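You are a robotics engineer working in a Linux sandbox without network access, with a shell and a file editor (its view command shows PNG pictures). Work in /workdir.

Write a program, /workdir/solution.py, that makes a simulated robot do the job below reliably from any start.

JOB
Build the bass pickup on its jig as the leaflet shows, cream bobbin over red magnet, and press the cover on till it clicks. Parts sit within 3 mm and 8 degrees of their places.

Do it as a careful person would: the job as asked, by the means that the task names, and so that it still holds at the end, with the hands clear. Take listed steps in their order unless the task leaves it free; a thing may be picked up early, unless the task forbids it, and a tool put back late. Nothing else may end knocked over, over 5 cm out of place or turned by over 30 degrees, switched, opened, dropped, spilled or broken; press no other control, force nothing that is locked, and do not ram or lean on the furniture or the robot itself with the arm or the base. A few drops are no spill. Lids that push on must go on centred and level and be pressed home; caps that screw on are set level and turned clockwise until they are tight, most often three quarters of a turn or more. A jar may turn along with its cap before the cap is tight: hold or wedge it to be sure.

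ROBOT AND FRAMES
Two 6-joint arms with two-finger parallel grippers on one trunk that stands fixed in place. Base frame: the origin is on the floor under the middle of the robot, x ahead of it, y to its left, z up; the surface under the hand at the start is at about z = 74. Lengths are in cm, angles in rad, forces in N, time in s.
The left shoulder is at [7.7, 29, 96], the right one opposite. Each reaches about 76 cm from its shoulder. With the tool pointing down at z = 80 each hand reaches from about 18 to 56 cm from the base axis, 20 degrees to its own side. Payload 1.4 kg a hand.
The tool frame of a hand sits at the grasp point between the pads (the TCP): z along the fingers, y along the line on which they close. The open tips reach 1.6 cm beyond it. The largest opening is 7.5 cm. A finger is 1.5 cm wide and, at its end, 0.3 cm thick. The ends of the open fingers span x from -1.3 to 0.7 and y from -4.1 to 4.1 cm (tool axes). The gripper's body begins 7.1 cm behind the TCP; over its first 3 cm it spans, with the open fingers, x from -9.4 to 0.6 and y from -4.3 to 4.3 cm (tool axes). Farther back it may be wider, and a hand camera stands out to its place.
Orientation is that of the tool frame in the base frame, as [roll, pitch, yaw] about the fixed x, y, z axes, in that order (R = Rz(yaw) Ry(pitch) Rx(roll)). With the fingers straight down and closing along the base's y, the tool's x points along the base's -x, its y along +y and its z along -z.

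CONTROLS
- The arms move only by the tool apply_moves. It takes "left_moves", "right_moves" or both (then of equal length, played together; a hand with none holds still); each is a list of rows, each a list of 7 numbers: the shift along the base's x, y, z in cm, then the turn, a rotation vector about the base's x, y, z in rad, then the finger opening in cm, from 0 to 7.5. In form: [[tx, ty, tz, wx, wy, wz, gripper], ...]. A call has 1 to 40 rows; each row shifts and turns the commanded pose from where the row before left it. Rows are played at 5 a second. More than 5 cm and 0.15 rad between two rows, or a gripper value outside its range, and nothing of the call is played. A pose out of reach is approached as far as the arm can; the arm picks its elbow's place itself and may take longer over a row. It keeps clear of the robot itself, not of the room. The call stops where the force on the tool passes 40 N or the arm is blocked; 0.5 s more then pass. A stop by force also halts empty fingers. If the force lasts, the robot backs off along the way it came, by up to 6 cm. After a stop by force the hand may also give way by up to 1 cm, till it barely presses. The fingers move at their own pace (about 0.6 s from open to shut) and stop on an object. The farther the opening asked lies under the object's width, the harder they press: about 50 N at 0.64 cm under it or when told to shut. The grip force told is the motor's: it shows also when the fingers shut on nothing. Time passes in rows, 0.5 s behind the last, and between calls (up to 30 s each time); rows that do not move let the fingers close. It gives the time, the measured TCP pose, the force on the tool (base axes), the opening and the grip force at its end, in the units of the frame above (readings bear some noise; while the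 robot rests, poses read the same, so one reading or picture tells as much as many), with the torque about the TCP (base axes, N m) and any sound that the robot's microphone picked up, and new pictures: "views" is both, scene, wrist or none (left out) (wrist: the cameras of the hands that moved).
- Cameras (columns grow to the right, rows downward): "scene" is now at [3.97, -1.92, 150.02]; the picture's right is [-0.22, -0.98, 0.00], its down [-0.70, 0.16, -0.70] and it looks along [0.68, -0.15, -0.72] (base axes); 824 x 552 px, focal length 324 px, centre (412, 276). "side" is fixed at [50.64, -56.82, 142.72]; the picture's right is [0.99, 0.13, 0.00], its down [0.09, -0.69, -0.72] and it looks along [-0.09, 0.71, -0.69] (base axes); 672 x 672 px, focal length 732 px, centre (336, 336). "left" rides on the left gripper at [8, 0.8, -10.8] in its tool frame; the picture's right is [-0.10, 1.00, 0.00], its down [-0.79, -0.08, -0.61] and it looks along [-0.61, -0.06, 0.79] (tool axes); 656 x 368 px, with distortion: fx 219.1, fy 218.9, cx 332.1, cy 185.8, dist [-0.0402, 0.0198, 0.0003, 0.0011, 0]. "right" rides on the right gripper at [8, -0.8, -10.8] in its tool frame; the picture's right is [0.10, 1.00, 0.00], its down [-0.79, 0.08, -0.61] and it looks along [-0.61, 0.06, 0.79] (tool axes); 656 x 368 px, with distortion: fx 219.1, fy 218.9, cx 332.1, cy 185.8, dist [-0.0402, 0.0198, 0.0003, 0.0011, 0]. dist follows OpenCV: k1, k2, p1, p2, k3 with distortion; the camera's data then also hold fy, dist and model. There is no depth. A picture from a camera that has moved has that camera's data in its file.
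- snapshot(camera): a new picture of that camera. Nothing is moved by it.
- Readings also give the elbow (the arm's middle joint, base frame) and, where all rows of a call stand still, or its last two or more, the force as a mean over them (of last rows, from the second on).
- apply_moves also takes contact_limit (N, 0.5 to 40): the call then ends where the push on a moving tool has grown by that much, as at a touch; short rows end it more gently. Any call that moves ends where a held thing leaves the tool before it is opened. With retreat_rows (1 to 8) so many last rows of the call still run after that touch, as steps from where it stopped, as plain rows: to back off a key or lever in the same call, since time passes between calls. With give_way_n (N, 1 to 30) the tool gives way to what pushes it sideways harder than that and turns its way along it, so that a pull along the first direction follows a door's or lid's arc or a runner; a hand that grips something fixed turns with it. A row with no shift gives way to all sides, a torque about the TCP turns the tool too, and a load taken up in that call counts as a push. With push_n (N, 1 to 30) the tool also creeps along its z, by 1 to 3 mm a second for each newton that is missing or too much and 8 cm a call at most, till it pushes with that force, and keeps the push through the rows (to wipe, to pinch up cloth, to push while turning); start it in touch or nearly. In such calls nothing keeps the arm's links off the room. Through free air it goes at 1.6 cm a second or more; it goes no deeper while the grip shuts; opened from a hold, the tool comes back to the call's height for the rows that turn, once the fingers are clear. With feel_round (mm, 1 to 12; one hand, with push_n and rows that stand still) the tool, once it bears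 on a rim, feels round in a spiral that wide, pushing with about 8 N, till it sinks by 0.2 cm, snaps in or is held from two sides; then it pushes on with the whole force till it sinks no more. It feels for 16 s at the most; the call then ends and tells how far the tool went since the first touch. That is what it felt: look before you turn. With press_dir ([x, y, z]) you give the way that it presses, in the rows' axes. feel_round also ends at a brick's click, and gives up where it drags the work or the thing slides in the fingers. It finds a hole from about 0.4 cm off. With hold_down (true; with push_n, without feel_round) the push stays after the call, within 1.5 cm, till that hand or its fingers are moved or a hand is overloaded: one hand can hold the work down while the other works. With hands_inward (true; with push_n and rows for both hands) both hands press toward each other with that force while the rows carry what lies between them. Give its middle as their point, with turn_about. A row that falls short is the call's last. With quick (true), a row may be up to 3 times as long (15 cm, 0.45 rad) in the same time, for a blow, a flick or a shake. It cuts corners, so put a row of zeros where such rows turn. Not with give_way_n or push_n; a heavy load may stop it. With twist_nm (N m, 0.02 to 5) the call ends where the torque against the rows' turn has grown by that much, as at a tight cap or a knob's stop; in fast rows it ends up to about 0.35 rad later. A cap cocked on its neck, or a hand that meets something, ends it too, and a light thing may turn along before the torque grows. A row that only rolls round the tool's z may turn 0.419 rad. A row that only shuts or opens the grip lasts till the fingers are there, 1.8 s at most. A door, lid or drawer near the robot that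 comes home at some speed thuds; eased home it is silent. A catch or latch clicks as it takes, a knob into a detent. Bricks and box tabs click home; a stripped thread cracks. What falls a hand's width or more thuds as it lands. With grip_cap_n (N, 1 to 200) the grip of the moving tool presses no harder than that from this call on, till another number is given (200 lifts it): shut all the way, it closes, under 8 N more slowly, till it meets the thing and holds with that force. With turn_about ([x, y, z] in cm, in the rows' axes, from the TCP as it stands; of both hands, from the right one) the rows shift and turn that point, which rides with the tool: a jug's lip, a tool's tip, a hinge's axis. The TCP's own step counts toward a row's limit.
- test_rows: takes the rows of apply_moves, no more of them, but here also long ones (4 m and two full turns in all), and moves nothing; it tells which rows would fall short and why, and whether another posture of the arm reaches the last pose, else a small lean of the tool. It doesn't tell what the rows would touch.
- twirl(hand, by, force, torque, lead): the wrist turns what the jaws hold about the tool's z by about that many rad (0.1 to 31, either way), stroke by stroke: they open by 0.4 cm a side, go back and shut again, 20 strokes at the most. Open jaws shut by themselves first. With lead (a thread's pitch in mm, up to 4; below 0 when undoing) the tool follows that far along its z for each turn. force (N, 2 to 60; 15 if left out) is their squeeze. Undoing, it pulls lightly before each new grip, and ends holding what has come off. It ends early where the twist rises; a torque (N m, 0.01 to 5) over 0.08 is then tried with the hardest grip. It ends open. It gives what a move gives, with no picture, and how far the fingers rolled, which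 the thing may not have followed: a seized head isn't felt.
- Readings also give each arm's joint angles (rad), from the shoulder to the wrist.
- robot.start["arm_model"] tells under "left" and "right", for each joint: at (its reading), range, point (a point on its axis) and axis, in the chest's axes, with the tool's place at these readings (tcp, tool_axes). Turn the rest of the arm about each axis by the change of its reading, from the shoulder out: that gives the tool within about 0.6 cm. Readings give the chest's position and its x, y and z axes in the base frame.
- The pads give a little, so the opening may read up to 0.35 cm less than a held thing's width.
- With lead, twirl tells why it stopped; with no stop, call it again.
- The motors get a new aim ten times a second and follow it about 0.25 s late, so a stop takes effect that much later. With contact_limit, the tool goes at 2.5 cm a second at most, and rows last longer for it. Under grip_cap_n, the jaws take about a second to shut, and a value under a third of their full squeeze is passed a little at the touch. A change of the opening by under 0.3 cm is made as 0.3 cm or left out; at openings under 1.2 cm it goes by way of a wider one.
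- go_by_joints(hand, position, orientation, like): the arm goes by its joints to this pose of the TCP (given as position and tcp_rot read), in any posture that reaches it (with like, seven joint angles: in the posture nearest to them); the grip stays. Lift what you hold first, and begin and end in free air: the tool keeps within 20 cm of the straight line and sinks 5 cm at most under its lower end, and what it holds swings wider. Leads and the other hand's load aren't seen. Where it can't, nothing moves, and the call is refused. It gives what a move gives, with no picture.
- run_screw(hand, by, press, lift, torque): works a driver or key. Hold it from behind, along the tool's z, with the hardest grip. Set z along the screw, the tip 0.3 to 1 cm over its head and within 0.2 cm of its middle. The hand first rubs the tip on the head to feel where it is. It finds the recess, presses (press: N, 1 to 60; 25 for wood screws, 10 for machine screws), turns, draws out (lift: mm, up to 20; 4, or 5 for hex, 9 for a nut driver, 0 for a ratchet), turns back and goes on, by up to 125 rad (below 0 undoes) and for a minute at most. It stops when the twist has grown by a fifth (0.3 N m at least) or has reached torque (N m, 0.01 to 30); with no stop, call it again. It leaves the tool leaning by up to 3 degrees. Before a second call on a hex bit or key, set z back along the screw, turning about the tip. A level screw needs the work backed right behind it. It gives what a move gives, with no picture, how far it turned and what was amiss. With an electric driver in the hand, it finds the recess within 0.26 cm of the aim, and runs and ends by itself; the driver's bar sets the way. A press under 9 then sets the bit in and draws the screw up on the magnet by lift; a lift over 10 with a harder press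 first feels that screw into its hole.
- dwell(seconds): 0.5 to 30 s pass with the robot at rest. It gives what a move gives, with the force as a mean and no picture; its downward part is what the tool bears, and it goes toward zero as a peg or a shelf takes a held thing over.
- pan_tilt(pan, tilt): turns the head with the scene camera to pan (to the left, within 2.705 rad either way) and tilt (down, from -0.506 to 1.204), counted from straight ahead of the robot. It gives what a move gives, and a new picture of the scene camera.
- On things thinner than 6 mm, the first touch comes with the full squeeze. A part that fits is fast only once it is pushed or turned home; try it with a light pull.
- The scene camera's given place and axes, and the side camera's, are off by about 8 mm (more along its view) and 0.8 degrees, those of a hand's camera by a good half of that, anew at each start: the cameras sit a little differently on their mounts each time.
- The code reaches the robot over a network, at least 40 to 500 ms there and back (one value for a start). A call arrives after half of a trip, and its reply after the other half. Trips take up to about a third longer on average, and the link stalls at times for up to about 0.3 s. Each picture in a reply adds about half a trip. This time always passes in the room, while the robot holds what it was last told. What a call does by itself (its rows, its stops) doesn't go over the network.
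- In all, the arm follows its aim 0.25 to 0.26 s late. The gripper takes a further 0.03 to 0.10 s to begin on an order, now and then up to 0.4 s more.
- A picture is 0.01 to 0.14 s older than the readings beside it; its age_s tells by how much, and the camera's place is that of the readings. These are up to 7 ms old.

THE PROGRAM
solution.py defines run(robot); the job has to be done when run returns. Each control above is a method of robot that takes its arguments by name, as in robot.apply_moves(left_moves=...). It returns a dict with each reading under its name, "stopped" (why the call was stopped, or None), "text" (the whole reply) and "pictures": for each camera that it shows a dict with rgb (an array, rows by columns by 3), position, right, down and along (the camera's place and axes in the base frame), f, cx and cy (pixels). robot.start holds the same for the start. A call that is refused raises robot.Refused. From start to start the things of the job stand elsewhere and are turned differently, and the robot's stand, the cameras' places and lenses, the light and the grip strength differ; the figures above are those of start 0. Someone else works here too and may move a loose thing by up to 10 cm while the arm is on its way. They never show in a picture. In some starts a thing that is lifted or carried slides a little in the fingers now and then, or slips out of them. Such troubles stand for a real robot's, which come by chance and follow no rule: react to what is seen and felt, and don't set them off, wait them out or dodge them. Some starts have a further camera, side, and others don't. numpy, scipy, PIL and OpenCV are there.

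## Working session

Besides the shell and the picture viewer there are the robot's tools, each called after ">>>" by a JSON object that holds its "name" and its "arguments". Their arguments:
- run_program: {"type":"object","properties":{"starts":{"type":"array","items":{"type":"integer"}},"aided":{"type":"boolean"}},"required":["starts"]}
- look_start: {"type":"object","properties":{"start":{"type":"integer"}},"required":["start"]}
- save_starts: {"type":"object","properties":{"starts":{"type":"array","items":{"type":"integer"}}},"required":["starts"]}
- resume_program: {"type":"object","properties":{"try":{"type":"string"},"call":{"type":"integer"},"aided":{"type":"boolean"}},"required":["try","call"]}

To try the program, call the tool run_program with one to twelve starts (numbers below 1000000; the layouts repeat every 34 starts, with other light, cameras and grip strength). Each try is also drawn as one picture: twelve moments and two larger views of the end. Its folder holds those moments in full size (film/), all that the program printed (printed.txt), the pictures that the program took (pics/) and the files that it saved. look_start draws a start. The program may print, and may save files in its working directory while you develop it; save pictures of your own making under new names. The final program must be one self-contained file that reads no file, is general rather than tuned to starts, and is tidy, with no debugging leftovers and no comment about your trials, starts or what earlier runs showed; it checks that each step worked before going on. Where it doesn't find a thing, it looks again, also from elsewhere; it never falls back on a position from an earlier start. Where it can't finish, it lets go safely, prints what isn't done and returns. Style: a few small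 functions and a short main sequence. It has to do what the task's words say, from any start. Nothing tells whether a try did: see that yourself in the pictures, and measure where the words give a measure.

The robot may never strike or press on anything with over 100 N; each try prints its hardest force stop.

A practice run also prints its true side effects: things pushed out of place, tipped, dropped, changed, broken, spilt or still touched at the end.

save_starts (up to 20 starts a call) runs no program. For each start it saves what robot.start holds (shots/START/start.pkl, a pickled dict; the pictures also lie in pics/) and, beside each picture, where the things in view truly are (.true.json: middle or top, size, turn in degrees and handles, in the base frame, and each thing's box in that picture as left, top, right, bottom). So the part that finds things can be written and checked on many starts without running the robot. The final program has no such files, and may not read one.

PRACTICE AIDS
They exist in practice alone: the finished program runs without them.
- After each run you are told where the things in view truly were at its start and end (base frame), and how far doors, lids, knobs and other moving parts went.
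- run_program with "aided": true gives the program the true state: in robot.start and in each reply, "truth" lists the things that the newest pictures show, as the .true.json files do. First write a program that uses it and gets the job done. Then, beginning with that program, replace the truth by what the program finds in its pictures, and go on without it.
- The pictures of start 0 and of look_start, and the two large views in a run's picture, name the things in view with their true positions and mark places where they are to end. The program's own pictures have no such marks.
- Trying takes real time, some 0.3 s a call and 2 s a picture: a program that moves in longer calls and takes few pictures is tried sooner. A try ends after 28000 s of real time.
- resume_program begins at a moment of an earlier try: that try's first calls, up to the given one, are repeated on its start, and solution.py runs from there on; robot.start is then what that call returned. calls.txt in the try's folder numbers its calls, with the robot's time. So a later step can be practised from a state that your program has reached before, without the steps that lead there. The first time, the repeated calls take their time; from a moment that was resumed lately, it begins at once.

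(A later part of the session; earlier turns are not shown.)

```bash
cd /workdir && cat src/e_work.py; cat dev/hook.py; cat sm.sh trc.sh mk.sh
```

```text
# ---------------------------------------------------------------- planning

GRIP_DEPTH = dict(plate=0.55, magnet=0.42, bobbin=0.42, pole=0.55, cover=0.4)
# Heights over the seat: where a part hovers clear of all, where its landing aims, and below which it is in.
LANDING = dict(plate=(1.25, 0.65, 0.7), magnet=(1.55, 0.1, 0.22), bobbin=(1.15, 0.5, 0.58), pole=(1.6, 0.85, 0.9), cover=(2.6, 1.3, 1.4))


def span(part):
    """The opening at which the fingers take the part."""
    return 6.0 if part.kind == "cover" else upright(part)[1][1] + 1.0


def grasps(part, askew=False):
    """Poses of the tool in the part's frame, the best first."""
    roll, size = upright(part)
    height = size[2] / 2 - GRIP_DEPTH[part.kind]
    if part.kind == "cover":  # too far off to be spanned from the side: the fingertips go into two opposite holes
        return [pose((0, 0, height)) @ attitude(turn + diagonal, lean) @ pose(-CORNER)
                for lean, diagonal, turn in product((38, 43, 33, 48, 28), (-20.6, 20.6), (90, -90))]
    offsets = [0] if part.kind == "pole" else [0, 0.6, -0.6, 1.2, -1.2, 1.8, -1.8] + [2.6, -2.6] * askew
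    slants = [(0, 0)] + askew * [(s * a, t * b) for a, b in ((0, 12), (20, 12), (0, 24)) for s in (1, -1)[:1 + bool(a)] for t in (1, -1)]
    options = sorted(product((0, 180), range(-10, 50, 5), offsets, slants),
                     key=lambda o: abs(o[1] - 32) / 12 + abs(o[2]) + abs(o[3][0]) / 6 + abs(o[3][1]) / 4)
    return [roll @ spin(2, turn) @ pose((along, 0, height)) @ spin(0, cant) @ attitude(skew, lean) @ pose(-CORNER)
            for turn, lean, along, (skew, cant) in options]


def spare_places(bench, part):
    """Free places on the table before the jig; a part on its edge is set down aslant, to fall flat."""
    margin = frame_points(part.size[0] + 3, part.size[1] + 5, 0.1)
    spots = [bench.jig.pose @ level(y, x, part.size[2] / 2 - 1, heading(part.offset))
             for x, y in product((15, 19, 11, 23), (2, -4, -10, 8))]
    free = [T for T in spots if bench.room(apply(raised(T, 0.3), margin), part) > 0.25]
    on_edge = part.kind == "magnet" and (part.holder.opening < 0.85 if part.holder else tilt(part.pose) > 45)
    lies = [pose((0, 0, 0.4)) @ spin(0, roll) for roll in (48, -48, 132, -132)] if on_edge else [np.eye(4)]
    return [T @ spin(2, turn) @ lie for T in free[:3] for turn in (0, 180) for lie in lies]


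def plan(bench, part):
    """A hand and a grasp that bring the part to its seat or, failing that, to a spare place.

    A magnet always goes by way of a spare place, where the hand sees it and the jig together.
    """
    hands, magnet = bench.hands[::-1], part.kind == "magnet"
    ways = [(spare_places(bench, part), magnet, hands)]
    if tilt(part.pose) < 45 and (part.taken or not magnet):
        ways.insert(0, (part.seats(), False, hands[:2 - magnet]))
    fingers = finger_points(span(part))
    for margin, (goals, askew, hands) in product((0.8 * EASY, 0 * EASY), ways):
        for grasp, hand in product(grasps(part, askew), hands):
            tool = part.pose @ grasp
            if (bench.room(np.maximum(apply(tool, fingers), (-99, -99, TABLE + 0.2)), part, part.base) > 0.1
                    and bench.admits(hand, tool, part, 0.8, margin)
                    and any(bench.admits(hand, T @ grasp, part, 1.0, EASY) for T in goals)):
                return hand, grasp, goals is not ways[-1][0]
    raise Mishap("no grasp reaches it")


# ---------------------------------------------------------------- handling

FRESH = doubt(0.08, 0.05, 0.08, 1.0, 0.6, 1.0)  # how a part may sit in the fingers: just taken, held, or slid
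SNUG = doubt(0.02, 0.02, 0.02, 0.3, 0.3, 0.3)
SLID = doubt(0.35, 0.04, 0.35, 0.7, 4.0, 0.7)


def is_seated(part, strict):
    """Strictly, a magnet must lie well between its ribs; the cover is seated here before it is pressed."""
    step, corners = part.misfit()
    if strict and part.kind == "magnet" and abs(corners[:, 1]).max() > 0.135:
        return False
    return norm(step[:2]) < 0.26 and abs(corners[:, 2].max()) < (0.5 if part.kind == "cover" else 0.2) and norm(step[3:]) < 0.09


def check_grip(bench, hand, part, cov=SNUG):
    """Measure how the part sits between the fingers."""
    if hand.opening < part.size[1:].min() * 0.5:
        raise Mishap("it is not in the hand")
    usual, before, sights = part.match, part.pose, [bench.sight(hand, part)]
    measure(part, sights, (before, cov, 0), (before, SLID, 0.12))
    if part.match < 0.7 * usual:
        steps = RNG.multivariate_normal(np.zeros(6), np.diag([0.6, 0, 0.6, 0, 0.2, 0]) ** 2, 14)
        measure(part, sights, (part.pose, cov, 0), *[(nudge(before, step), SLID, 0.15) for step in steps])


def pick(bench, part):
    """Take the part. True if the grasp is one that reaches its seat."""
    hand, grasp, direct = plan(bench, part)
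    bench.call(hand)
    bench.travel(hand, raised(part.pose @ grasp, 3.5), grip=span(part), look=True)
    if not bench.look(hand, part, doubt(0.2, 0.2, 0.08, 0.4, 0.4, 1.5)):
        raise Mishap("it is not where it was seen")
    hand.ease(raised(part.pose @ grasp, GRIP_DEPTH[part.kind] + 0.8), 0.4)
    if not bench.look(hand, part, doubt(0.12, 0.12, 0.06, 0.3, 0.3, 1)):
        raise Mishap("it is not where it was seen")
    hand.ease(part.pose @ grasp, 0.11, lift=0.8)
    part.pose, part.holder, part.taken = inv(hand.pose) @ part.pose, hand, True
    part.pose[1, 3] = 0
    hand.hold(4, grip=0)
    hand.rise(2.2, look=True)
    check_grip(bench, hand, part, FRESH)
    return direct


def release(hand, part):
    """Take the strain off the arm, open the fingers a little and draw them up."""
    part.pose, part.holder = hand.pose @ part.pose, None
    hand.relax()
    hand.hold(2, grip=hand.opening + (0.65 if part.kind == "pole" else 0.9))
    hand.rise(2.5)


def put_aside(bench, hand, part):
    """Set the part down on the table, level if the hand can."""
    places = sorted(spare_places(bench, part), key=lambda T: -round(tilt(T @ inv(part.pose)) / 10))
    tools = (raised(T, abs(np.radians(pitch)) * part.size[0] / 2) @ spin(1, pitch) @ inv(part.pose)
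             for pitch in (0, 10, -10, 20, -20, 35, -35) for T in places)
    tool = next((T for T in tools if bench.admits(hand, T, part)), None)
    if tool is None:
        raise Mishap("there is no place to set it down")
    bench.travel(hand, raised(tool, 2.5))
    hand.settle(raised(tool, 0.8))
    hand.sink(hand.pose[2, 3] - tool[2, 3] - 0.1, 1.5)
    release(hand, part)


def insert(bench, hand, part):
    """Land the part on its place again and again, till it slips in. False if it never does."""
    sides = [k for k, T in enumerate(part.seats()) if bench.admits(hand, T @ inv(part.pose), part, margin=0.7 * EASY)]
    if not sides or part.kind == "magnet" and apply(inv(part.pose), CORNER)[2] < -0.25:
        return False

    def aim(height, aside=(0, 0)):
        return pose((*aside, height)) @ part.seats()[sides[0]] @ inv(part.pose)

    hover, low, home = LANDING[part.kind]
    bench.travel(hand, aim(hover + 1.5), look=True)
    check_grip(bench, hand, part)
    hand.settle(aim(hover + 0.6))
    lead = np.zeros(2)
    for attempt in range(10):
        aside = lead + RNG.normal(0, 0.018 * attempt, 2)
        for tolerance in (0.06, 0.07, 0.09, 0.12, 0.2):
            hand.settle(aim(hover, aside), look=True)
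            check_grip(bench, hand, part)
            if norm(part.misfit()[0][:2] - aside) < tolerance:
                break
        hand.sink(max(part.misfit()[0][2] - low, 0.2), 2, look=True)
        bench.orient(hand)
        step, corners = part.misfit()
        if corners[:, 2].max() < home + 0.25:
            if corners[:, 2].max() < home and norm(step[:2]) < 0.25 and (part.kind != "magnet" or abs(corners[:, 1]).max() < 0.1):
                return True
            lead = np.clip(lead - 0.5 * step[:2], -0.2, 0.2)
        elif part.base is not bench.jig:
            bench.look(hand, part.base, doubt(0.02, 0.02, 0, 0, 0, 0.2))
    hand.rise(2)
    return False


def press(bench, part, force, along=0.0):
    """Push on the part's top with the shut fingertips, harder and harder up to that force. True at a click."""
    top = part.pose @ pose((along, 0, part.size[2] / 2 + 0.1))
    hands = sorted(bench.hands, key=lambda hand: hand.pose[2, 3])
    tools = ((hand, top @ attitude(yaw, lean) @ pose(-CORNER)) for hand, lean, yaw in product(hands, range(20, 45, 4), (90, -90)))
    hand, tool = next((way for way in tools if bench.admits(*way, part, margin=EASY)), (None, None))
    if hand is None:
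        raise Mishap("it can't be reached to be pressed")
    bench.call(hand)
    bench.travel(hand, raised(tool, 2.5), grip=0, look=True)
    bench.orient(hand)
    hand.ease(raised(tool, 0.8), 0.15)
    hand.clicked = False
    hand.sink(0.8, 2)
    for _ in range(2, force, 2):
        hand.play([hand.command + hand.strain(2)] * 2)
        if hand.clicked:
            break
    hand.relax()
    hand.rise(2.5)
    return hand.clicked


def check_pole(bench, pole):
    """Measure how a pole stands that has been let go over its hole."""
    hand, seat, cov = min(bench.hands, key=lambda hand: hand.pose[2, 3]), pole.seats()[0], doubt(0.06, 0.06, 0.2, 1, 1, 0)
    if norm(hand.pose[:3, 3] - seat[:3, 3]) > 6:
        bench.look_down(hand, pole)
    if not measure(pole, [bench.sight(hand, pole)], (seat, cov, 0), (raised(seat, 0.5), cov, 0.05), (raised(seat, 1), cov, 0.05)):
        raise Mishap("it is not in its hole")


def fasten(part):
    """From now on the part is a landmark."""
    seat = part.seats()[0]
    yaw = heading(seat) + (heading(part.pose) - heading(seat) + 90) % 180 - 90
    part.pose, part.fixed = level(*part.pose[:2, 3], seat[2, 3], yaw), True


def get_clear(bench, part):
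    """After a mishap: note if the part has left the hand, and lift the hands."""
    if part.holder and part.holder.opening < 0.3:
        part.pose, part.holder = level(*part.holder.pose[:2, 3], TABLE + part.size[2] / 2, 0), None
    for hand in bench.hands:
        if hand.pose[2, 3] < TABLE + 8:
            hand.rise(3)


def install(bench, part):
    """Bring the part to its seat, in as many tries as it takes."""
    trouble = pressed = direct = False
    for attempt in range(12):
        try:
            if trouble:
                get_clear(bench, part)
            trouble = False
            if not part.holder:
                if part.kind != "pole":
                    bench.locate(part)
                elif norm(part.misfit()[0][:2]) < 0.5:
                    check_pole(bench, part)
                if is_seated(part, attempt < 5):
                    fasten(part)
                    return True
                pressed = not pressed and part.kind != "magnet" and norm(part.misfit()[0][:2]) < 0.26
                if pressed:
                    press(bench, part, 6)
                    continue
                direct = pick(bench, part)
            if direct and insert(bench, part.holder, part):
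                release(part.holder, part)
            else:
                put_aside(bench, part.holder, part)
        except Mishap as mishap:
            print(f"{part.name}: {mishap}")
            trouble = True
    return False


def run(robot):
    bench = Bench(robot)
    view = bench.overview()
    bench.find_fixtures(view)
    bench.find_parts(view)
    for hand in bench.hands[::-1]:
        bench.calibrate(hand)
        if hand.side == "right":
            bench.measure_tray(hand)
    for part in bench.parts:
        if not install(bench, part):
            break
    else:
        for along in (0, 2, -2):
            if press(bench, part, 28, along):
                break
    bench.park(*bench.hands)


# ---- development hooks
import pickle, time, sys, copy, builtins
np.set_printoptions(precision=2, suppress=True, linewidth=200)
TRACE = open("trace.txt", "w", buffering=1)
DEG = np.array([1, 1, 1, 57.3, 57.3, 57.3])
CALLS = [0, 0.0]
NPIC = dict(left=0, right=0, scene=0)
def say(*a): builtins.print(f"[{CALLS[0]} {CALLS[1]:.0f}s]", *a, file=TRACE)
def print(*a): say("PRINT", *a); builtins.print(*a)
class Spy:
    def __init__(s, r): s.r = r; s.start = r.start; s.Refused = r.Refused; s.truth = {}
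    def __getattr__(s, n):
        def f(**k):
            o = getattr(s.r, n)(**k); CALLS[0] += 1; CALLS[1] = o.get("time", CALLS[1])
            odd = [l for l in o["text"].split("\n") if "reach" in l or not l.startswith(("time:", "left", "right", "chest", "head pan", "stops so far"))]
            if o["stopped"] or odd: say("  !", n, o["stopped"], " | ".join(odd)[:400])
            for c in o.get("pictures") or {}: NPIC[c] = NPIC.get(c, 0) + 1
            if "truth" in o and o.get("pictures"): pickle.dump((CALLS[0], o["truth"]), open("truth.pkl", "ab"))
            return o
        return f
def off(part):
    T = part.holder.pose @ part.pose if part.holder else part.pose
    return gap(max(part.seats(), key=lambda S: S[:3, 0] @ T[:3, 0]), T) * DEG
def snap(b, hand):
    return dict(eye=hand.eye, opening=hand.opening, bias=hand.bias, bias_cov=hand.bias_cov, q=hand.q, sag=hand.sag,
                things=[(t.name, t.kind, t.pose, t.holder and t.holder.side, t.fixed) for t in b.things])
_fit, LAST = fit, []
def fit(*a, **k): r = _fit(*a, **k); LAST.append(r); return r
_orient, NOTE = Bench.orient, [""]
def orient(b, hand, guess=None):
    before, h0 = snap(b, hand), hand.pose; LAST.clear()
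    r = _orient(b, hand, guess)
    NOTE[0] = f"[{' '.join(f'{f.match:.2f}/{f.seen}' for f in LAST)} dh {norm(gap(h0, hand.pose)[:3]):.2f}]"
    pickle.dump(dict(call=CALLS[0], side=hand.side, pic=NPIC[hand.side], thing=0, before=before, after=snap(b, hand)), open("fits.pkl", "ab"))
    if guess is not None: say("  cal", hand.side, NOTE[0], hand.bias[:6] * 1e3, hand.bias[6:])
    return r
_sight, CUR = Bench.sight, [None, None]
def sight(b, hand, thing): CUR[:] = b, hand; return _sight(b, hand, thing)
_measure = measure
def measure(thing, sights, *options):
    b, hand = CUR
    before, p0 = snap(b, hand), thing.pose; LAST.clear()
    r = _measure(thing, sights, *options)
    pickle.dump(dict(call=CALLS[0], side=hand.side, pic=NPIC[hand.side], thing=b.things.index(thing), before=before, after=snap(b, hand), n=len(sights)), open("fits.pkl", "ab"))
    if (thing.fixed or thing.kind == "rest") and r: return r
    if thing.holder and thing.match > 0.45 and norm(gap(p0, thing.pose)[:3]) < 0.04 and norm(gap(p0, thing.pose)[3:]) < 0.02: return r
    near = thing.base is not None and thing.base.fixed and norm(off(thing)[:2]) < 1 and not thing.holder
    d = gap(p0, thing.pose) * DEG
    M = [f.match for f in LAST]
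    say(f"  {hand.side[0]} {thing.name}{'*' if thing.holder else ''} {thing.match:.2f}#{M.index(thing.match)}{f'({M[0]:.2f})' if M.index(thing.match) else ''} {NOTE[0]} d {norm(d[:3]):.2f}/{norm(d[3:]):.1f}",
        f"OFF{off(thing).round(2)}" if near else "" if thing.holder else f"at{thing.pose[:3, 3]} {heading(thing.pose):.0f} {tilt(thing.pose):.0f}")
    NOTE[0] = ""
    return r
_sink, _settle = Hand.sink, Hand.settle
HELD, RES = [None], []
def settle(H, target, *a, **k):
    _settle(H, target, *a, **k); g = gap(target, H.pose); RES.append(f"{norm(g[:2]):.2f}/{g[2]:.2f}")
    pickle.dump(dict(call=CALLS[0], side=H.side, g=g, q=H.q, sag=H.sag, way=H.way, cmd=H.command), open("settle.pkl", "ab"))
def sink(H, depth, force, **k):
    b = CUR[0]; part = next((t for t in b.parts if t.holder is H), None)
    o = part and off(part)
    _sink(H, depth, force, **k)
    if k.get("look"): LANDED[:] = [(part, o)]
LANDED = []
def orient2(b, hand, guess=None):
    r = orient(b, hand, guess)
    if LANDED:
        part, o = LANDED.pop()
        say(f"  LAND {NOTE[0]} {' '.join(RES[-4:])} from {o[:3].round(2)} to {off(part).round(2)} F{hand.reply[hand.side + '_wrist_force'][2]}"); NOTE[0] = ""; RES.clear()
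    return r
Hand.sink, Hand.settle = sink, settle
_release = release
def release(hand, part):
    p0 = hand.pose; R = []; pl = hand.play
    def play(*a, **k): pl(*a, **k); R.append(gap(p0, hand.pose)[:3])
    hand.play = play
    try: _release(hand, part)
    finally: del hand.play
    say("  release", *R, "sag", (hand.sag * 1e3).round())
Bench.sight, Bench.orient = sight, orient2
def traced(name, show=lambda r, *a: r):
    f = globals()[name]
    def g(*a, **k):
        try: r = f(*a, **k)
        except Mishap as e: say(name, "MISHAP", e); raise
        say(name, next((x.name for x in a if isinstance(x, Thing)), ""), show(r, *a))
        return r
    globals()[name] = g
def showplan(r, b, part, *a):
    H, g, direct = r
    if H is None: return None
    T = part.pose @ g
    return f"{H.side} {direct} tilt {180 - tilt(T):.0f} yaw {np.degrees(np.arctan2(-T[0, 1], T[1, 1])):.0f} at {apply(g, CORNER)} q {np.degrees(H.joints(T)[0]).round()}"
traced("plan", showplan)
traced("pick", lambda r, b, part: f"open {part.holder.opening} corner {apply(inv(part.pose), CORNER)}")
for n in "put_aside install".split(): traced(n)
traced("press", lambda r, b, *a: (r, [h.reply[h.side + "_wrist_force"] for h in b.hands][0]))
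_run = run
def run(robot):
    t0 = time.process_time()
    try: _run(Spy(robot))
    except Exception:
        import traceback; say(traceback.format_exc()); raise
    finally: say("END cpu", round(time.process_time() - t0), "pics", NPIC)
#!/bin/bash
# summary of a run: per start the events that matter
for d in runs/$1_start*; do echo "== $d $(grep END $d/trace.txt | cut -c1-40)"
awk '/LAND/{n++} /\] pick [a-z]* open/{p++} /\] install [a-z]* (True|False)/{printf "%s%s(%d,%d) ", substr($4,1,3), ($5=="True"?"":"-FAIL"), p, n; n=0; p=0} /\] press /{printf "press%s%s ", $5,$6} END{print ""}' $d/trace.txt
grep -E 'PRINT|heard|Error' $d/trace.txt | cut -c1-130 | head -${2:-8}; done
trc () 
{ 
    grep -v '^  File\|^    \|cal ' runs/$1/trace.txt | awk -F'[][ ]' -v a=$2 -v b=$3 '$2>=a && $2<=b' | cut -c1-${4:-135}
}
#!/bin/sh
cd /workdir; cat src/*.py dev/hook.py "$@" > solution.py; python3 -m py_compile solution.py
```

>>> {"name": "run_program", "arguments": {"starts": [2,6,16,5,18,1,4,9,12,21], "aided": true}}

```text
start 2: the program ran to its end; ended at 874 s after 351 calls; force stops 0; side effects: none; picture: runs/018_start2/film.png
truly, at the start (base frame, cm): brass base plate middle [44.0, 14.2, 76.0], turned -90.0 degrees; red bar magnet middle [49.2, 16.3, 74.3], turned -95.0 degrees; cream bobbin middle [38.5, -0.5, 74.6], turned -112.0 degrees; blue bar magnet middle [55.3, 13.8, 75.2], turned -92.0 degrees; black bobbin middle [44.7, -8.1, 74.6], turned -81.0 degrees; pole piece middle [48.6, -14.1, 75.5], turned -90.0 degrees; pole piece middle [48.6, -17.9, 75.5], turned -90.0 degrees; pole piece middle [52.2, -14.1, 75.5], turned -90.0 degrees; pole piece middle [52.2, -17.9, 75.5], turned -90.0 degrees; pole piece middle [55.8, -14.1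, 75.5], turned -90.0 degrees; pole piece middle [55.8, -17.9, 75.5], turned -90.0 degrees; pole piece middle [59.4, -14.1, 75.5], turned -90.0 degrees; pole piece middle [59.4, -17.9, 75.5], turned -90.0 degrees; bass pickup cover middle [60.7, 15.8, 75.0], turned -97.0 degrees; thumb nut middle [42.1, 48.1, 89.7], turned -90.0 degrees; valve cage middle [42.1, 38.0, 86.0], turned -90.0 degrees
truly, at the end (base frame, cm): brass base plate middle [53.5, -1.0, 76.8], turned -90.0 degrees; red bar magnet middle [52.4, -1.0, 76.5], turned 90.0 degrees; cream bobbin middle [52.4, -1.0, 77.4], turned -90.0 degrees; blue bar magnet middle [54.6, -1.0, 76.5], turned -89.0 degrees; black bobbin middle [54.6, -1.1, 77.4], turned -90.0 degrees; pole piece middle [54.6, -0.1, 77.7], turned -92.0 degrees; pole piece middle [54.6, 1.9, 77.7], turned -91.0 degrees; pole piece middle [54.6, -4.0, 77.7], turned -91.0 degrees; pole piece middle [54.6, -2.0, 77.7], turned -91.0 degrees; pole piece middle [52.4, -0.1, 77.7], turned -90.0 degrees; pole piece middle [52.4, 1.9, 77.7], turned -90.0 degrees; pole piece middle [52.4, -4.0, 77.7], turned -90.0 degrees; pole piece middle [52.4, -2.0, 77.7], turned -90.0 degrees; bass pickup cover middle [53.5, -1.0, 77.3], turned -91.0 degrees; thumb nut middle [42.1, 27.9, 89.7], turned -90.0 degrees; valve cage middle [42.1, 38.0, 86.0], turned -90.0 degrees
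truly, parts that move: amplifier tone knob turns from -135 (shut) to 135 (open) degrees: -135 at the start, -135 to -135 on the way, -135 at the end

start 6: the program ran to its end; ended at 663 s after 268 calls; force stops 0; side effects: none; picture: runs/018_start6/film.png
truly, at the start (base frame, cm): brass base plate middle [44.0, 14.2, 76.0], turned -90.0 degrees; red bar magnet middle [48.3, 13.1, 74.3], turned -86.0 degrees; cream bobbin middle [41.0, 2.4, 74.6], turned -78.0 degrees; blue bar magnet middle [57.2, 12.4, 74.3], turned -92.0 degrees; black bobbin middle [37.2, -9.6, 74.6], turned -76.0 degrees; pole piece middle [48.6, -14.1, 75.5], turned -90.0 degrees; pole piece middle [48.6, -17.9, 75.5], turned -90.0 degrees; pole piece middle [52.2, -14.1, 75.5], turned -90.0 degrees; pole piece middle [52.2, -17.9, 75.5], turned -90.0 degrees; pole piece middle [55.8, -14.1, 75.5], turned -90.0 degrees; pole piece middle [55.8, -17.9, 75.5], turned -90.0 degrees; pole piece middle [59.4, -14.1, 75.5], turned -90.0 degrees; pole piece middle [59.4, -17.9, 75.5], turned -90.0 degrees; bass pickup cover middle [62.3, 15.9, 75.0], turned -88.0 degrees; thumb nut middle [42.1, 27.9, 89.7], turned -90.0 degrees; flannel middle [35.5, -53.4, 76.0], its own corners [[32.0, -41.4, 74.2], [35.3, -52.5, 74.1], [46.6, -61.9, 75.8], [30.9, -51.8, 74.2]], 24% lying open
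truly, at the end (base frame, cm): brass base plate middle [53.5, -1.0, 76.8], turned -90.0 degrees; red bar magnet middle [52.3, -1.1, 76.5], turned 90.0 degrees; cream bobbin middle [41.0, 2.4, 74.6], turned -78.0 degrees; blue bar magnet middle [34.4, 1.1, 74.3], turned 90.0 degrees; black bobbin middle [37.2, -9.6, 74.6], turned -76.0 degrees; pole piece middle [48.6, -14.1, 75.5], turned -90.0 degrees; pole piece middle [48.6, -17.9, 75.5], turned -90.0 degrees; pole piece middle [52.2, -14.1, 75.5], turned -90.0 degrees; pole piece middle [52.2, -17.9, 75.5], turned -90.0 degrees; pole piece middle [55.8, -14.1, 75.5], turned -90.0 degrees; pole piece middle [55.8, -17.9, 75.5], turned -90.0 degrees; pole piece middle [59.4, -14.1, 75.5], turned -90.0 degrees; pole piece middle [59.4, -17.9, 75.5], turned -90.0 degrees; bass pickup cover middle [62.7, 15.8, 75.0], turned -93.0 degrees; thumb nut middle [42.1, 27.9, 89.7], turned -90.0 degrees; valve cage middle [42.1, 38.0, 86.0], turned -90.0 degrees
truly, parts that move: amplifier tone knob turns from -135 (shut) to 135 (open) degrees: -135 at the start, -135 to -135 on the way, -135 at the end
blue: stopped in row 5 (left hand): the held thing left the tool; the commanded pose is now the measured one

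start 16: the program ran to its end; ended at 1340 s after 461 calls; force stops 0; side effects: none; picture: runs/018_start16/film.png
truly, at the start (base frame, cm): brass base plate middle [44.0, 14.2, 76.0], turned -90.0 degrees; red bar magnet middle [50.9, 14.2, 75.2], turned -90.0 degrees; cream bobbin middle [43.4, 2.0, 74.6], turned -68.0 degrees; blue bar magnet middle [55.8, 15.2, 75.1], turned -74.0 degrees; black bobbin middle [39.9, -10.0, 74.6], turned -69.0 degrees; pole piece middle [48.6, -14.1, 75.5], turned -95.0 degrees; pole piece middle [48.6, -17.9, 75.5], turned -90.0 degrees; pole piece middle [52.2, -14.1, 75.5], turned -90.0 degrees; pole piece middle [52.2, -17.9, 75.5], turned -90.0 degrees; pole piece middle [55.8, -14.1, 75.5], turned -90.0 degrees; pole piece middle [55.8, -17.9, 75.5], turned -90.0 degrees; pole piece middle [59.4, -14.1, 75.5], turned -90.0 degrees; pole piece middle [59.4, -17.9, 75.5], turned -90.0 degrees; bass pickup cover middle [61.6, 12.7, 75.0], turned -89.0 degrees; thumb nut middle [42.1, 27.9, 89.7], turned -90.0 degrees; rectifier valve middle [42.1, 32.0, 82.6], turned -90.0 degrees
truly, at the end (base frame, cm): brass base plate middle [53.5, -1.0, 76.8], turned -90.0 degrees; red bar magnet middle [52.5, -1.1, 76.5], turned 90.0 degrees; cream bobbin middle [52.4, -1.0, 77.4], turned -90.0 degrees; blue bar magnet middle [54.7, -1.0, 76.5], turned -90.0 degrees; black bobbin middle [54.7, -1.0, 77.4], turned -90.0 degrees; pole piece middle [54.7, -0.1, 77.7], turned -99.0 degrees; pole piece middle [54.7, 1.9, 77.7], turned -96.0 degrees; pole piece middle [54.7, -4.0, 77.7], turned -94.0 degrees; pole piece middle [54.7, -2.0, 77.7], turned -94.0 degrees; pole piece middle [53.9, 2.6, 78.5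], turned -20.0 degrees; pole piece middle [52.5, 1.9, 77.7], turned -91.0 degrees; pole piece middle [59.4, -14.1, 75.5], turned -90.0 degrees; pole piece middle [59.4, -17.9, 75.5], turned -90.0 degrees; bass pickup cover middle [61.6, 12.7, 75.0], turned -89.0 degrees; thumb nut middle [42.1, 27.9, 89.7], turned -90.0 degrees; valve cage middle [42.1, 38.0, 86.0], turned -90.0 degrees
truly, parts that move: amplifier tone knob turns from -135 (shut) to 135 (open) degrees: -135 at the start, -135 to -135 on the way, -135 at the end
pole: stopped in row 2 (right hand): the held thing left the tool; the commanded pose is now the measured one
pole: no grasp reaches it
pole: no grasp reaches it
pole: no grasp reaches it
pole: no grasp reaches it
pole: no grasp reaches it
pole: no grasp reaches it
pole: no grasp reaches it
pole: no grasp reaches it
pole: no grasp reaches it
pole: no grasp reaches it
pole: no grasp reaches it

start 5: the program crashed; ended at 459 s after 176 calls; force stops 2, the hardest at 40 N; side effects: hb bobbin black is still touched; picture: runs/018_start5/film.png
truly, at the start (base frame, cm): brass base plate middle [44.0, 14.2, 76.0], turned -90.0 degrees; red bar magnet middle [50.9, 14.2, 75.2], turned -90.0 degrees; cream bobbin middle [41.0, 0.1, 74.6], turned -99.0 degrees; blue bar magnet middle [55.3, 14.5, 75.2], turned -88.0 degrees; black bobbin middle [40.8, -10.3, 74.6], turned -88.0 degrees; pole piece middle [48.6, -14.1, 75.5], turned -90.0 degrees; pole piece middle [48.6, -17.9, 75.5], turned -90.0 degrees; pole piece middle [52.2, -14.1, 75.5], turned -90.0 degrees; pole piece middle [52.2, -17.9, 75.5], turned -90.0 degrees; pole piece middle [55.8, -14.1, 75.5], turned -90.0 degrees; pole piece middle [55.8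, -17.9, 75.5], turned -96.0 degrees; pole piece middle [59.4, -14.1, 75.5], turned -90.0 degrees; pole piece middle [59.4, -17.9, 75.5], turned -90.0 degrees; bass pickup cover middle [61.9, 7.3, 75.0], turned -74.0 degrees; thumb nut middle [42.1, 27.9, 89.7], turned -90.0 degrees; rectifier valve middle [42.1, 32.0, 82.6], turned -90.0 degrees
truly, at the end (base frame, cm): brass base plate middle [53.5, -1.0, 76.8], turned -90.0 degrees; red bar magnet middle [52.5, -1.1, 76.5], turned 90.0 degrees; cream bobbin middle [52.4, -1.0, 77.4], turned -90.0 degrees; blue bar magnet middle [54.7, -1.0, 76.5], turned -91.0 degrees; black bobbin middle [39.8, 0.5, 74.7], turned -90.0 degrees; pole piece middle [48.6, -14.1, 75.5], turned -90.0 degrees; pole piece middle [48.6, -17.9, 75.5], turned -90.0 degrees; pole piece middle [52.2, -14.1, 75.5], turned -90.0 degrees; pole piece middle [52.2, -17.9, 75.5], turned -90.0 degrees; pole piece middle [55.8, -14.1, 75.5], turned -90.0 degrees; pole piece middle [55.8, -17.9, 75.5], turned -96.0 degrees; pole piece middle [59.4, -14.1, 75.5], turned -90.0 degrees; pole piece middle [59.4, -17.9, 75.5], turned -90.0 degrees; bass pickup cover middle [61.9, 7.3, 75.0], turned -74.0 degrees; thumb nut middle [42.1, 27.9, 89.7], turned -90.0 degrees; amplifier tone knob middle [37.6, 32.2, 77.5], turned to -135.0 degrees (shut -135.0, open 135.0)
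truly, parts that move: amplifier tone knob turns from -135 (shut) to 135 (open) degrees: -135 at the start, -135 to -135 on the way, -135 at the end
black: stopped in row 3 (left hand): the force on the tool passed its limit at 40 N (the readings are from after the stop); the commanded pose is now the measured one
black: stopped in row 6 (left hand): the force on the tool passed its limit at 40 N (the readings are from after the stop); the commanded pose is now the measured one
Traceback (most recent call last):
  File "solution.py", line 1175, in run
    try: _run(Spy(robot))
         ~~~~^^^^^^^^^^^^
  File "solution.py", line 1066, in run
    if not install(bench, part):
           ~~~~~~~^^^^^^^^^^^^^
  File "solution.py", line 1158, in g
    try: r = f(*a, **k)
             ~^^^^^^^^^
  File "solution.py", line 1049, in install
    put_aside(bench, part.holder, part)
    ~~~~~~~~~^^^^^^^^^^^^^^^^^^^^^^^^^^
  File "solution.py", line 1158, in g
    try: r = f(*a, **k)
             ~^^^^^^^^^
  File "solution.py", line 939, in put_aside
    hand.sink(hand.pose[2, 3] - tool[2, 3] - 0.1, 1.5)
    ~~~~~~~~~^^^^^^^^^^^^^^^^^^^^^^^^^^^^^^^^^^^^^^^^^
  File "solution.py", line 1136, in sink
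    _sink(H, depth, force, **k)
    ~~~~~^^^^^^^^^^^^^^^^^^^^^^
  File "solution.py", line 599, in sink
    self.play(path + [path[-1] + self.strain(force) * k for k in (0, 0.3, 0.6, 1, 1)], **options)
                      ~~~~^^^^
IndexError: list index out of range

start 18: the program ran to its end; ended at 1130 s after 428 calls; force stops 0; side effects: none; picture: runs/018_start18/film.png
truly, at the start (base frame, cm): brass base plate middle [44.0, 14.2, 76.0], turned -90.0 degrees; red bar magnet middle [50.2, 14.3, 75.2], turned -93.0 degrees; cream bobbin middle [38.4, 2.0, 74.6], turned -58.0 degrees; blue bar magnet middle [56.8, 15.8, 74.3], turned -90.0 degrees; black bobbin middle [41.0, -8.3, 74.6], turned -89.0 degrees; pole piece middle [48.6, -14.1, 75.5], turned -90.0 degrees; pole piece middle [48.6, -17.9, 75.5], turned -99.0 degrees; pole piece middle [52.2, -14.1, 75.5], turned -90.0 degrees; pole piece middle [52.2, -17.9, 75.5], turned -90.0 degrees; pole piece middle [55.8, -14.1, 75.5], turned -90.0 degrees; pole piece middle [55.8, -17.9, 75.5], turned -90.0 degrees; pole piece middle [59.4, -14.1, 75.5], turned -90.0 degrees; pole piece middle [59.4, -17.9, 75.5], turned -90.0 degrees; bass pickup cover middle [63.2, 12.6, 75.0], turned -76.0 degrees; thumb nut middle [42.1, 27.9, 89.7], turned -90.0 degrees; flannel middle [35.5, -53.4, 76.0], its own corners [[31.9, -41.4, 74.2], [35.3, -52.5, 74.1], [46.6, -61.9, 75.8], [30.9, -51.9, 74.2]], 24% lying open
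truly, at the end (base frame, cm): brass base plate middle [53.5, -1.0, 76.8], turned -90.0 degrees; red bar magnet middle [52.4, -1.0, 76.5], turned 90.0 degrees; cream bobbin middle [52.4, -1.0, 77.4], turned -90.0 degrees; blue bar magnet middle [54.6, -1.0, 76.5], turned -90.0 degrees; black bobbin middle [54.6, -1.0, 77.4], turned -90.0 degrees; pole piece middle [54.6, -0.1, 77.7], turned -92.0 degrees; pole piece middle [54.6, 1.9, 77.7], turned -99.0 degrees; pole piece middle [54.6, -4.0, 77.7], turned -92.0 degrees; pole piece middle [54.6, -2.0, 77.7], turned -91.0 degrees; pole piece middle [38.8, 0.8, 74.9], turned -93.0 degrees; pole piece middle [52.4, 1.9, 77.7], turned -91.0 degrees; pole piece middle [59.4, -14.1, 75.5], turned -90.0 degrees; pole piece middle [59.4, -17.9, 75.5], turned -90.0 degrees; bass pickup cover middle [63.2, 12.6, 75.0], turned -76.0 degrees; thumb nut middle [42.1, 27.9, 89.7], turned -90.0 degrees; valve cage middle [42.1, 38.0, 86.0], turned -90.0 degrees
truly, parts that move: amplifier tone knob turns from -135 (shut) to 135 (open) degrees: -135 at the start, -135 to -135 on the way, -135 at the end
pole: it is not where it was seen
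pole: it is not where it was seen
pole: it is not where it was seen
pole: it is not where it was seen
pole: it is not where it was seen
pole: it is not where it was seen
pole: it is not where it was seen
pole: it is not where it was seen
pole: it is not where it was seen
pole: it is not where it was seen
pole: it is not where it was seen

start 1: the program ran to its end; ended at 1227 s after 426 calls; force stops 0; side effects: none; picture: runs/018_start1/film.png
truly, at the start (base frame, cm): brass base plate middle [44.0, 14.2, 76.0], turned -90.0 degrees; red bar magnet middle [48.9, 18.0, 74.3], turned -83.0 degrees; cream bobbin middle [40.3, -1.1, 74.6], turned -67.0 degrees; blue bar magnet middle [55.0, 13.8, 75.2], turned -92.0 degrees; black bobbin middle [34.2, -2.1, 74.6], turned -94.0 degrees; pole piece middle [48.6, -14.1, 75.5], turned -90.0 degrees; pole piece middle [48.6, -17.9, 75.5], turned -90.0 degrees; pole piece middle [52.2, -14.1, 75.5], turned -90.0 degrees; pole piece middle [52.2, -17.9, 75.5], turned -90.0 degrees; pole piece middle [55.8, -14.1, 75.5], turned -90.0 degrees; pole piece middle [55.8, -17.9, 75.5], turned -90.0 degrees; pole piece middle [59.4, -14.1, 75.5], turned -90.0 degrees; pole piece middle [59.4, -17.9, 75.5], turned -90.0 degrees; bass pickup cover middle [60.4, 12.7, 75.0], turned -88.0 degrees; thumb nut middle [42.1, 48.1, 89.7], turned -90.0 degrees; valve cage middle [42.1, 38.0, 86.0], turned -90.0 degrees
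truly, at the end (base frame, cm): brass base plate middle [53.5, -1.0, 76.8], turned -90.0 degrees; red bar magnet middle [52.4, -0.9, 76.5], turned 90.0 degrees; cream bobbin middle [52.4, -1.0, 77.4], turned -90.0 degrees; blue bar magnet middle [54.6, -1.0, 76.5], turned -90.0 degrees; black bobbin middle [54.5, -1.0, 77.4], turned -90.0 degrees; pole piece middle [54.5, 0.0, 77.7], turned -90.0 degrees; pole piece middle [54.5, 2.0, 77.7], turned -91.0 degrees; pole piece middle [54.5, -3.9, 77.7], turned -90.0 degrees; pole piece middle [54.5, -1.9, 77.7], turned -90.0 degrees; pole piece middle [52.4, 0.0, 77.7], turned -93.0 degrees; pole piece middle [52.4, 1.9, 77.7], turned -90.0 degrees; pole piece middle [52.4, -3.9, 77.7], turned -93.0 degrees; pole piece middle [52.4, -2.0, 77.7], turned -92.0 degrees; bass pickup cover middle [53.5, -1.0, 77.3], turned -90.0 degrees; thumb nut middle [42.1, 27.9, 89.7], turned -90.0 degrees; valve cage middle [42.1, 38.0, 86.0], turned -90.0 degrees
truly, parts that move: amplifier tone knob turns from -135 (shut) to 135 (open) degrees: -135 at the start, -135 to -135 on the way, -135 at the end
plate: it is not where it was seen

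start 4: the program ran to its end; ended at 763 s after 311 calls; force stops 0; side effects: none; picture: runs/018_start4/film.png
truly, at the start (base frame, cm): brass base plate middle [44.0, 14.2, 76.0], turned -90.0 degrees; red bar magnet middle [49.5, 14.2, 74.3], turned -89.0 degrees; cream bobbin middle [42.9, -0.9, 74.6], turned -109.0 degrees; blue bar magnet middle [57.3, 14.1, 74.3], turned -89.0 degrees; black bobbin middle [40.7, -15.3, 74.6], turned -54.0 degrees; pole piece middle [48.6, -14.1, 75.5], turned -90.0 degrees; pole piece middle [48.6, -17.9, 75.5], turned -90.0 degrees; pole piece middle [52.2, -14.1, 75.5], turned -90.0 degrees; pole piece middle [52.2, -17.9, 75.5], turned -90.0 degrees; pole piece middle [55.8, -14.1, 75.5], turned -90.0 degrees; pole piece middle [55.8, -17.9, 75.5], turned -90.0 degrees; pole piece middle [59.4, -14.1, 75.5], turned -90.0 degrees; pole piece middle [59.4, -17.9, 75.5], turned -90.0 degrees; bass pickup cover middle [64.5, 11.4, 75.0], turned -104.0 degrees; thumb nut middle [42.1, 27.9, 89.7], turned -90.0 degrees; rectifier valve middle [42.1, 32.0, 82.6], turned -90.0 degrees
truly, at the end (base frame, cm): brass base plate middle [53.5, -1.0, 76.8], turned -90.0 degrees; red bar magnet middle [52.4, -1.0, 76.5], turned 90.0 degrees; cream bobbin middle [42.9, -0.9, 74.6], turned -109.0 degrees; blue bar magnet middle [38.3, 6.8, 74.3], turned -89.0 degrees; black bobbin middle [40.7, -15.3, 74.6], turned -54.0 degrees; pole piece middle [48.6, -14.1, 75.5], turned -90.0 degrees; pole piece middle [48.6, -17.9, 75.5], turned -90.0 degrees; pole piece middle [52.2, -14.1, 75.5], turned -90.0 degrees; pole piece middle [52.2, -17.9, 75.5], turned -90.0 degrees; pole piece middle [55.8, -14.1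, 75.5], turned -90.0 degrees; pole piece middle [55.8, -17.9, 75.5], turned -90.0 degrees; pole piece middle [59.4, -14.1, 75.5], turned -90.0 degrees; pole piece middle [59.4, -17.9, 75.5], turned -90.0 degrees; bass pickup cover middle [64.5, 11.4, 75.0], turned -104.0 degrees; thumb nut middle [42.1, 27.9, 89.7], turned -90.0 degrees; valve cage middle [42.1, 38.0, 86.0], turned -90.0 degrees
truly, parts that move: amplifier tone knob turns from -135 (shut) to 135 (open) degrees: -135 at the start, -135 to -135 on the way, -135 at the end
plate: it is not where it was seen
plate: it is not where it was seen

start 9: the program ran to its end; ended at 819 s after 317 calls; force stops 0; side effects: none; picture: runs/018_start9/film.png
truly, at the start (base frame, cm): brass base plate middle [44.0, 14.2, 76.0], turned -90.0 degrees; red bar magnet middle [49.2, 13.7, 74.3], turned -94.0 degrees; cream bobbin middle [38.7, 1.7, 74.6], turned -96.0 degrees; blue bar magnet middle [57.1, 11.9, 74.3], turned -91.0 degrees; black bobbin middle [45.5, -8.8, 74.6], turned -90.0 degrees; pole piece middle [48.6, -14.1, 75.5], turned -90.0 degrees; pole piece middle [48.6, -17.9, 75.5], turned -90.0 degrees; pole piece middle [52.2, -14.1, 75.5], turned -90.0 degrees; pole piece middle [52.2, -17.9, 75.5], turned -90.0 degrees; pole piece middle [55.8, -14.1, 75.5], turned -92.0 degrees; pole piece middle [55.8, -17.9, 75.5], turned -90.0 degrees; pole piece middle [59.4, -14.1, 75.5], turned -90.0 degrees; pole piece middle [59.4, -17.9, 75.5], turned -90.0 degrees; bass pickup cover middle [62.8, 14.1, 75.0], turned -85.0 degrees; thumb nut middle [42.1, 48.1, 89.7], turned -90.0 degrees; valve cage middle [42.1, 38.0, 86.0], turned -90.0 degrees
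truly, at the end (base frame, cm): brass base plate middle [53.5, -1.0, 76.8], turned -90.0 degrees; red bar magnet middle [52.3, -1.1, 76.5], turned 90.0 degrees; cream bobbin middle [52.4, -1.0, 77.4], turned -90.0 degrees; blue bar magnet middle [54.6, -1.1, 76.5], turned -90.0 degrees; black bobbin middle [54.6, -1.0, 77.4], turned -90.0 degrees; pole piece middle [54.5, 0.0, 77.7], turned -90.0 degrees; pole piece middle [54.5, 1.9, 77.7], turned -90.0 degrees; pole piece middle [54.6, -3.9, 77.7], turned -90.0 degrees; pole piece middle [54.5, -2.0, 77.7], turned -91.0 degrees; pole piece middle [55.8, -14.1, 75.5], turned -92.0 degrees; pole piece middle [38.9, 1.2, 74.9], turned -92.0 degrees; pole piece middle [59.4, -14.1, 75.5], turned -90.0 degrees; pole piece middle [59.4, -17.9, 75.5], turned -90.0 degrees; bass pickup cover middle [62.8, 14.1, 75.0], turned -85.0 degrees; thumb nut middle [42.1, 27.9, 89.7], turned -90.0 degrees; valve cage middle [42.1, 38.0, 86.0], turned -90.0 degrees
truly, parts that move: amplifier tone knob turns from -135 (shut) to 135 (open) degrees: -135 at the start, -135 to -135 on the way, -135 at the end
plate: it is not where it was seen
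pole: it is not where it was seen
pole: it is not where it was seen
pole: it is not where it was seen
pole: it is not where it was seen
pole: it is not where it was seen
pole: it is not where it was seen
pole: it is not where it was seen
pole: it is not where it was seen
pole: it is not where it was seen
pole: it is not where it was seen
pole: it is not where it was seen
pole: it is not where it was seen

start 12: the program ran to its end; ended at 936 s after 341 calls; force stops 0; side effects: none; picture: runs/018_start12/film.png
truly, at the start (base frame, cm): brass base plate middle [44.0, 14.2, 76.0], turned -90.0 degrees; red bar magnet middle [51.5, 14.2, 75.2], turned -86.0 degrees; cream bobbin middle [43.6, 0.1, 74.6], turned -69.0 degrees; blue bar magnet middle [55.7, 14.3, 75.2], turned -93.0 degrees; black bobbin middle [40.3, -15.2, 74.6], turned -116.0 degrees; pole piece middle [48.6, -14.1, 75.5], turned -90.0 degrees; pole piece middle [48.6, -17.9, 75.5], turned -90.0 degrees; pole piece middle [52.2, -14.1, 75.5], turned -90.0 degrees; pole piece middle [52.2, -17.9, 75.5], turned -90.0 degrees; pole piece middle [55.8, -14.1, 75.5], turned -90.0 degrees; pole piece middle [55.8, -17.9, 75.5], turned -90.0 degrees; pole piece middle [59.4, -14.1, 75.5], turned -90.0 degrees; pole piece middle [59.4, -17.9, 75.5], turned -90.0 degrees; bass pickup cover middle [61.2, 15.0, 75.0], turned -86.0 degrees; thumb nut middle [42.1, 48.1, 89.7], turned -90.0 degrees; valve cage middle [42.1, 38.0, 86.0], turned -90.0 degrees
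truly, at the end (base frame, cm): brass base plate middle [53.5, -1.0, 76.8], turned -90.0 degrees; red bar magnet middle [52.4, -0.9, 76.5], turned 90.0 degrees; cream bobbin middle [52.4, -1.0, 77.4], turned -90.0 degrees; blue bar magnet middle [54.6, -1.0, 76.5], turned -90.0 degrees; black bobbin middle [54.6, -1.0, 77.4], turned -90.0 degrees; pole piece middle [54.6, -0.1, 77.7], turned -90.0 degrees; pole piece middle [54.6, 1.9, 77.7], turned -91.0 degrees; pole piece middle [54.6, -3.9, 77.7], turned -94.0 degrees; pole piece middle [54.6, -2.0, 77.7], turned -90.0 degrees; pole piece middle [38.6, 1.2, 74.9], turned -94.0 degrees; pole piece middle [52.4, 1.9, 77.7], turned -90.0 degrees; pole piece middle [59.4, -14.1, 75.5], turned -90.0 degrees; pole piece middle [59.4, -17.9, 75.5], turned -90.0 degrees; bass pickup cover middle [61.2, 15.0, 75.0], turned -86.0 degrees; thumb nut middle [42.1, 27.9, 89.7], turned -90.0 degrees; valve cage middle [42.1, 38.0, 86.0], turned -90.0 degrees
truly, parts that move: amplifier tone knob turns from -135 (shut) to 135 (open) degrees: -135 at the start, -135 to -135 on the way, -135 at the end
pole: it is not where it was seen
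pole: it is not where it was seen
pole: it is not where it was seen
pole: it is not where it was seen
pole: it is not where it was seen
pole: it is not where it was seen
pole: it is not where it was seen
pole: it is not where it was seen
pole: it is not where it was seen
pole: it is not where it was seen
pole: it is not where it was seen

start 21: the program ran to its end; ended at 782 s after 303 calls; force stops 0; side effects: none; picture: runs/018_start21/film.png
truly, at the start (base frame, cm): brass base plate middle [44.0, 14.2, 76.0], turned -90.0 degrees; red bar magnet middle [49.3, 14.5, 74.3], turned -90.0 degrees; cream bobbin middle [44.5, 1.3, 74.6], turned -77.0 degrees; blue bar magnet middle [55.1, 14.2, 75.2], turned -90.0 degrees; black bobbin middle [34.5, -3.7, 74.6], turned -107.0 degrees; pole piece middle [48.6, -14.1, 75.5], turned -90.0 degrees; pole piece middle [48.6, -17.9, 75.5], turned -90.0 degrees; pole piece middle [52.2, -14.1, 75.5], turned -90.0 degrees; pole piece middle [52.2, -17.9, 75.5], turned -90.0 degrees; pole piece middle [55.8, -14.1, 75.5], turned -90.0 degrees; pole piece middle [55.8, -17.9, 75.5], turned -90.0 degrees; pole piece middle [59.4, -14.1, 75.5], turned -81.0 degrees; pole piece middle [59.4, -17.9, 75.5], turned -90.0 degrees; bass pickup cover middle [61.8, 17.6, 75.0], turned -91.0 degrees; thumb nut middle [42.1, 27.9, 89.7], turned -90.0 degrees; rectifier valve middle [42.1, 32.0, 82.6], turned -90.0 degrees
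truly, at the end (base frame, cm): brass base plate middle [53.5, -1.0, 76.8], turned -90.0 degrees; red bar magnet middle [52.4, -1.1, 76.5], turned 90.0 degrees; cream bobbin middle [52.5, -1.0, 77.4], turned -90.0 degrees; blue bar magnet middle [54.7, -0.9, 76.5], turned -90.0 degrees; black bobbin middle [54.7, -1.0, 77.4], turned -90.0 degrees; pole piece middle [36.1, -0.7, 74.9], turned -90.0 degrees; pole piece middle [54.6, 1.9, 77.7], turned -90.0 degrees; pole piece middle [52.2, -14.1, 75.5], turned -90.0 degrees; pole piece middle [52.2, -17.9, 75.5], turned -90.0 degrees; pole piece middle [55.8, -14.1, 75.5], turned -90.0 degrees; pole piece middle [55.8, -17.9, 75.5], turned -90.0 degrees; pole piece middle [59.4, -14.1, 75.5], turned -81.0 degrees; pole piece middle [59.4, -17.9, 75.5], turned -90.0 degrees; bass pickup cover middle [61.8, 17.6, 75.0], turned -91.0 degrees; thumb nut middle [42.1, 27.9, 89.7], turned -90.0 degrees; valve cage middle [42.1, 38.0, 86.0], turned -90.0 degrees
truly, parts that move: amplifier tone knob turns from -135 (shut) to 135 (open) degrees: -135 at the start, -135 to -135 on the way, -135 at the end
pole: it is not where it was seen
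pole: it is not where it was seen
pole: it is not where it was seen
pole: it is not where it was seen
pole: it is not where it was seen
pole: it is not where it was seen
pole: it is not where it was seen
pole: it is not where it was seen
pole: it is not where it was seen
pole: it is not where it was seen
pole: it is not where it was seen
```

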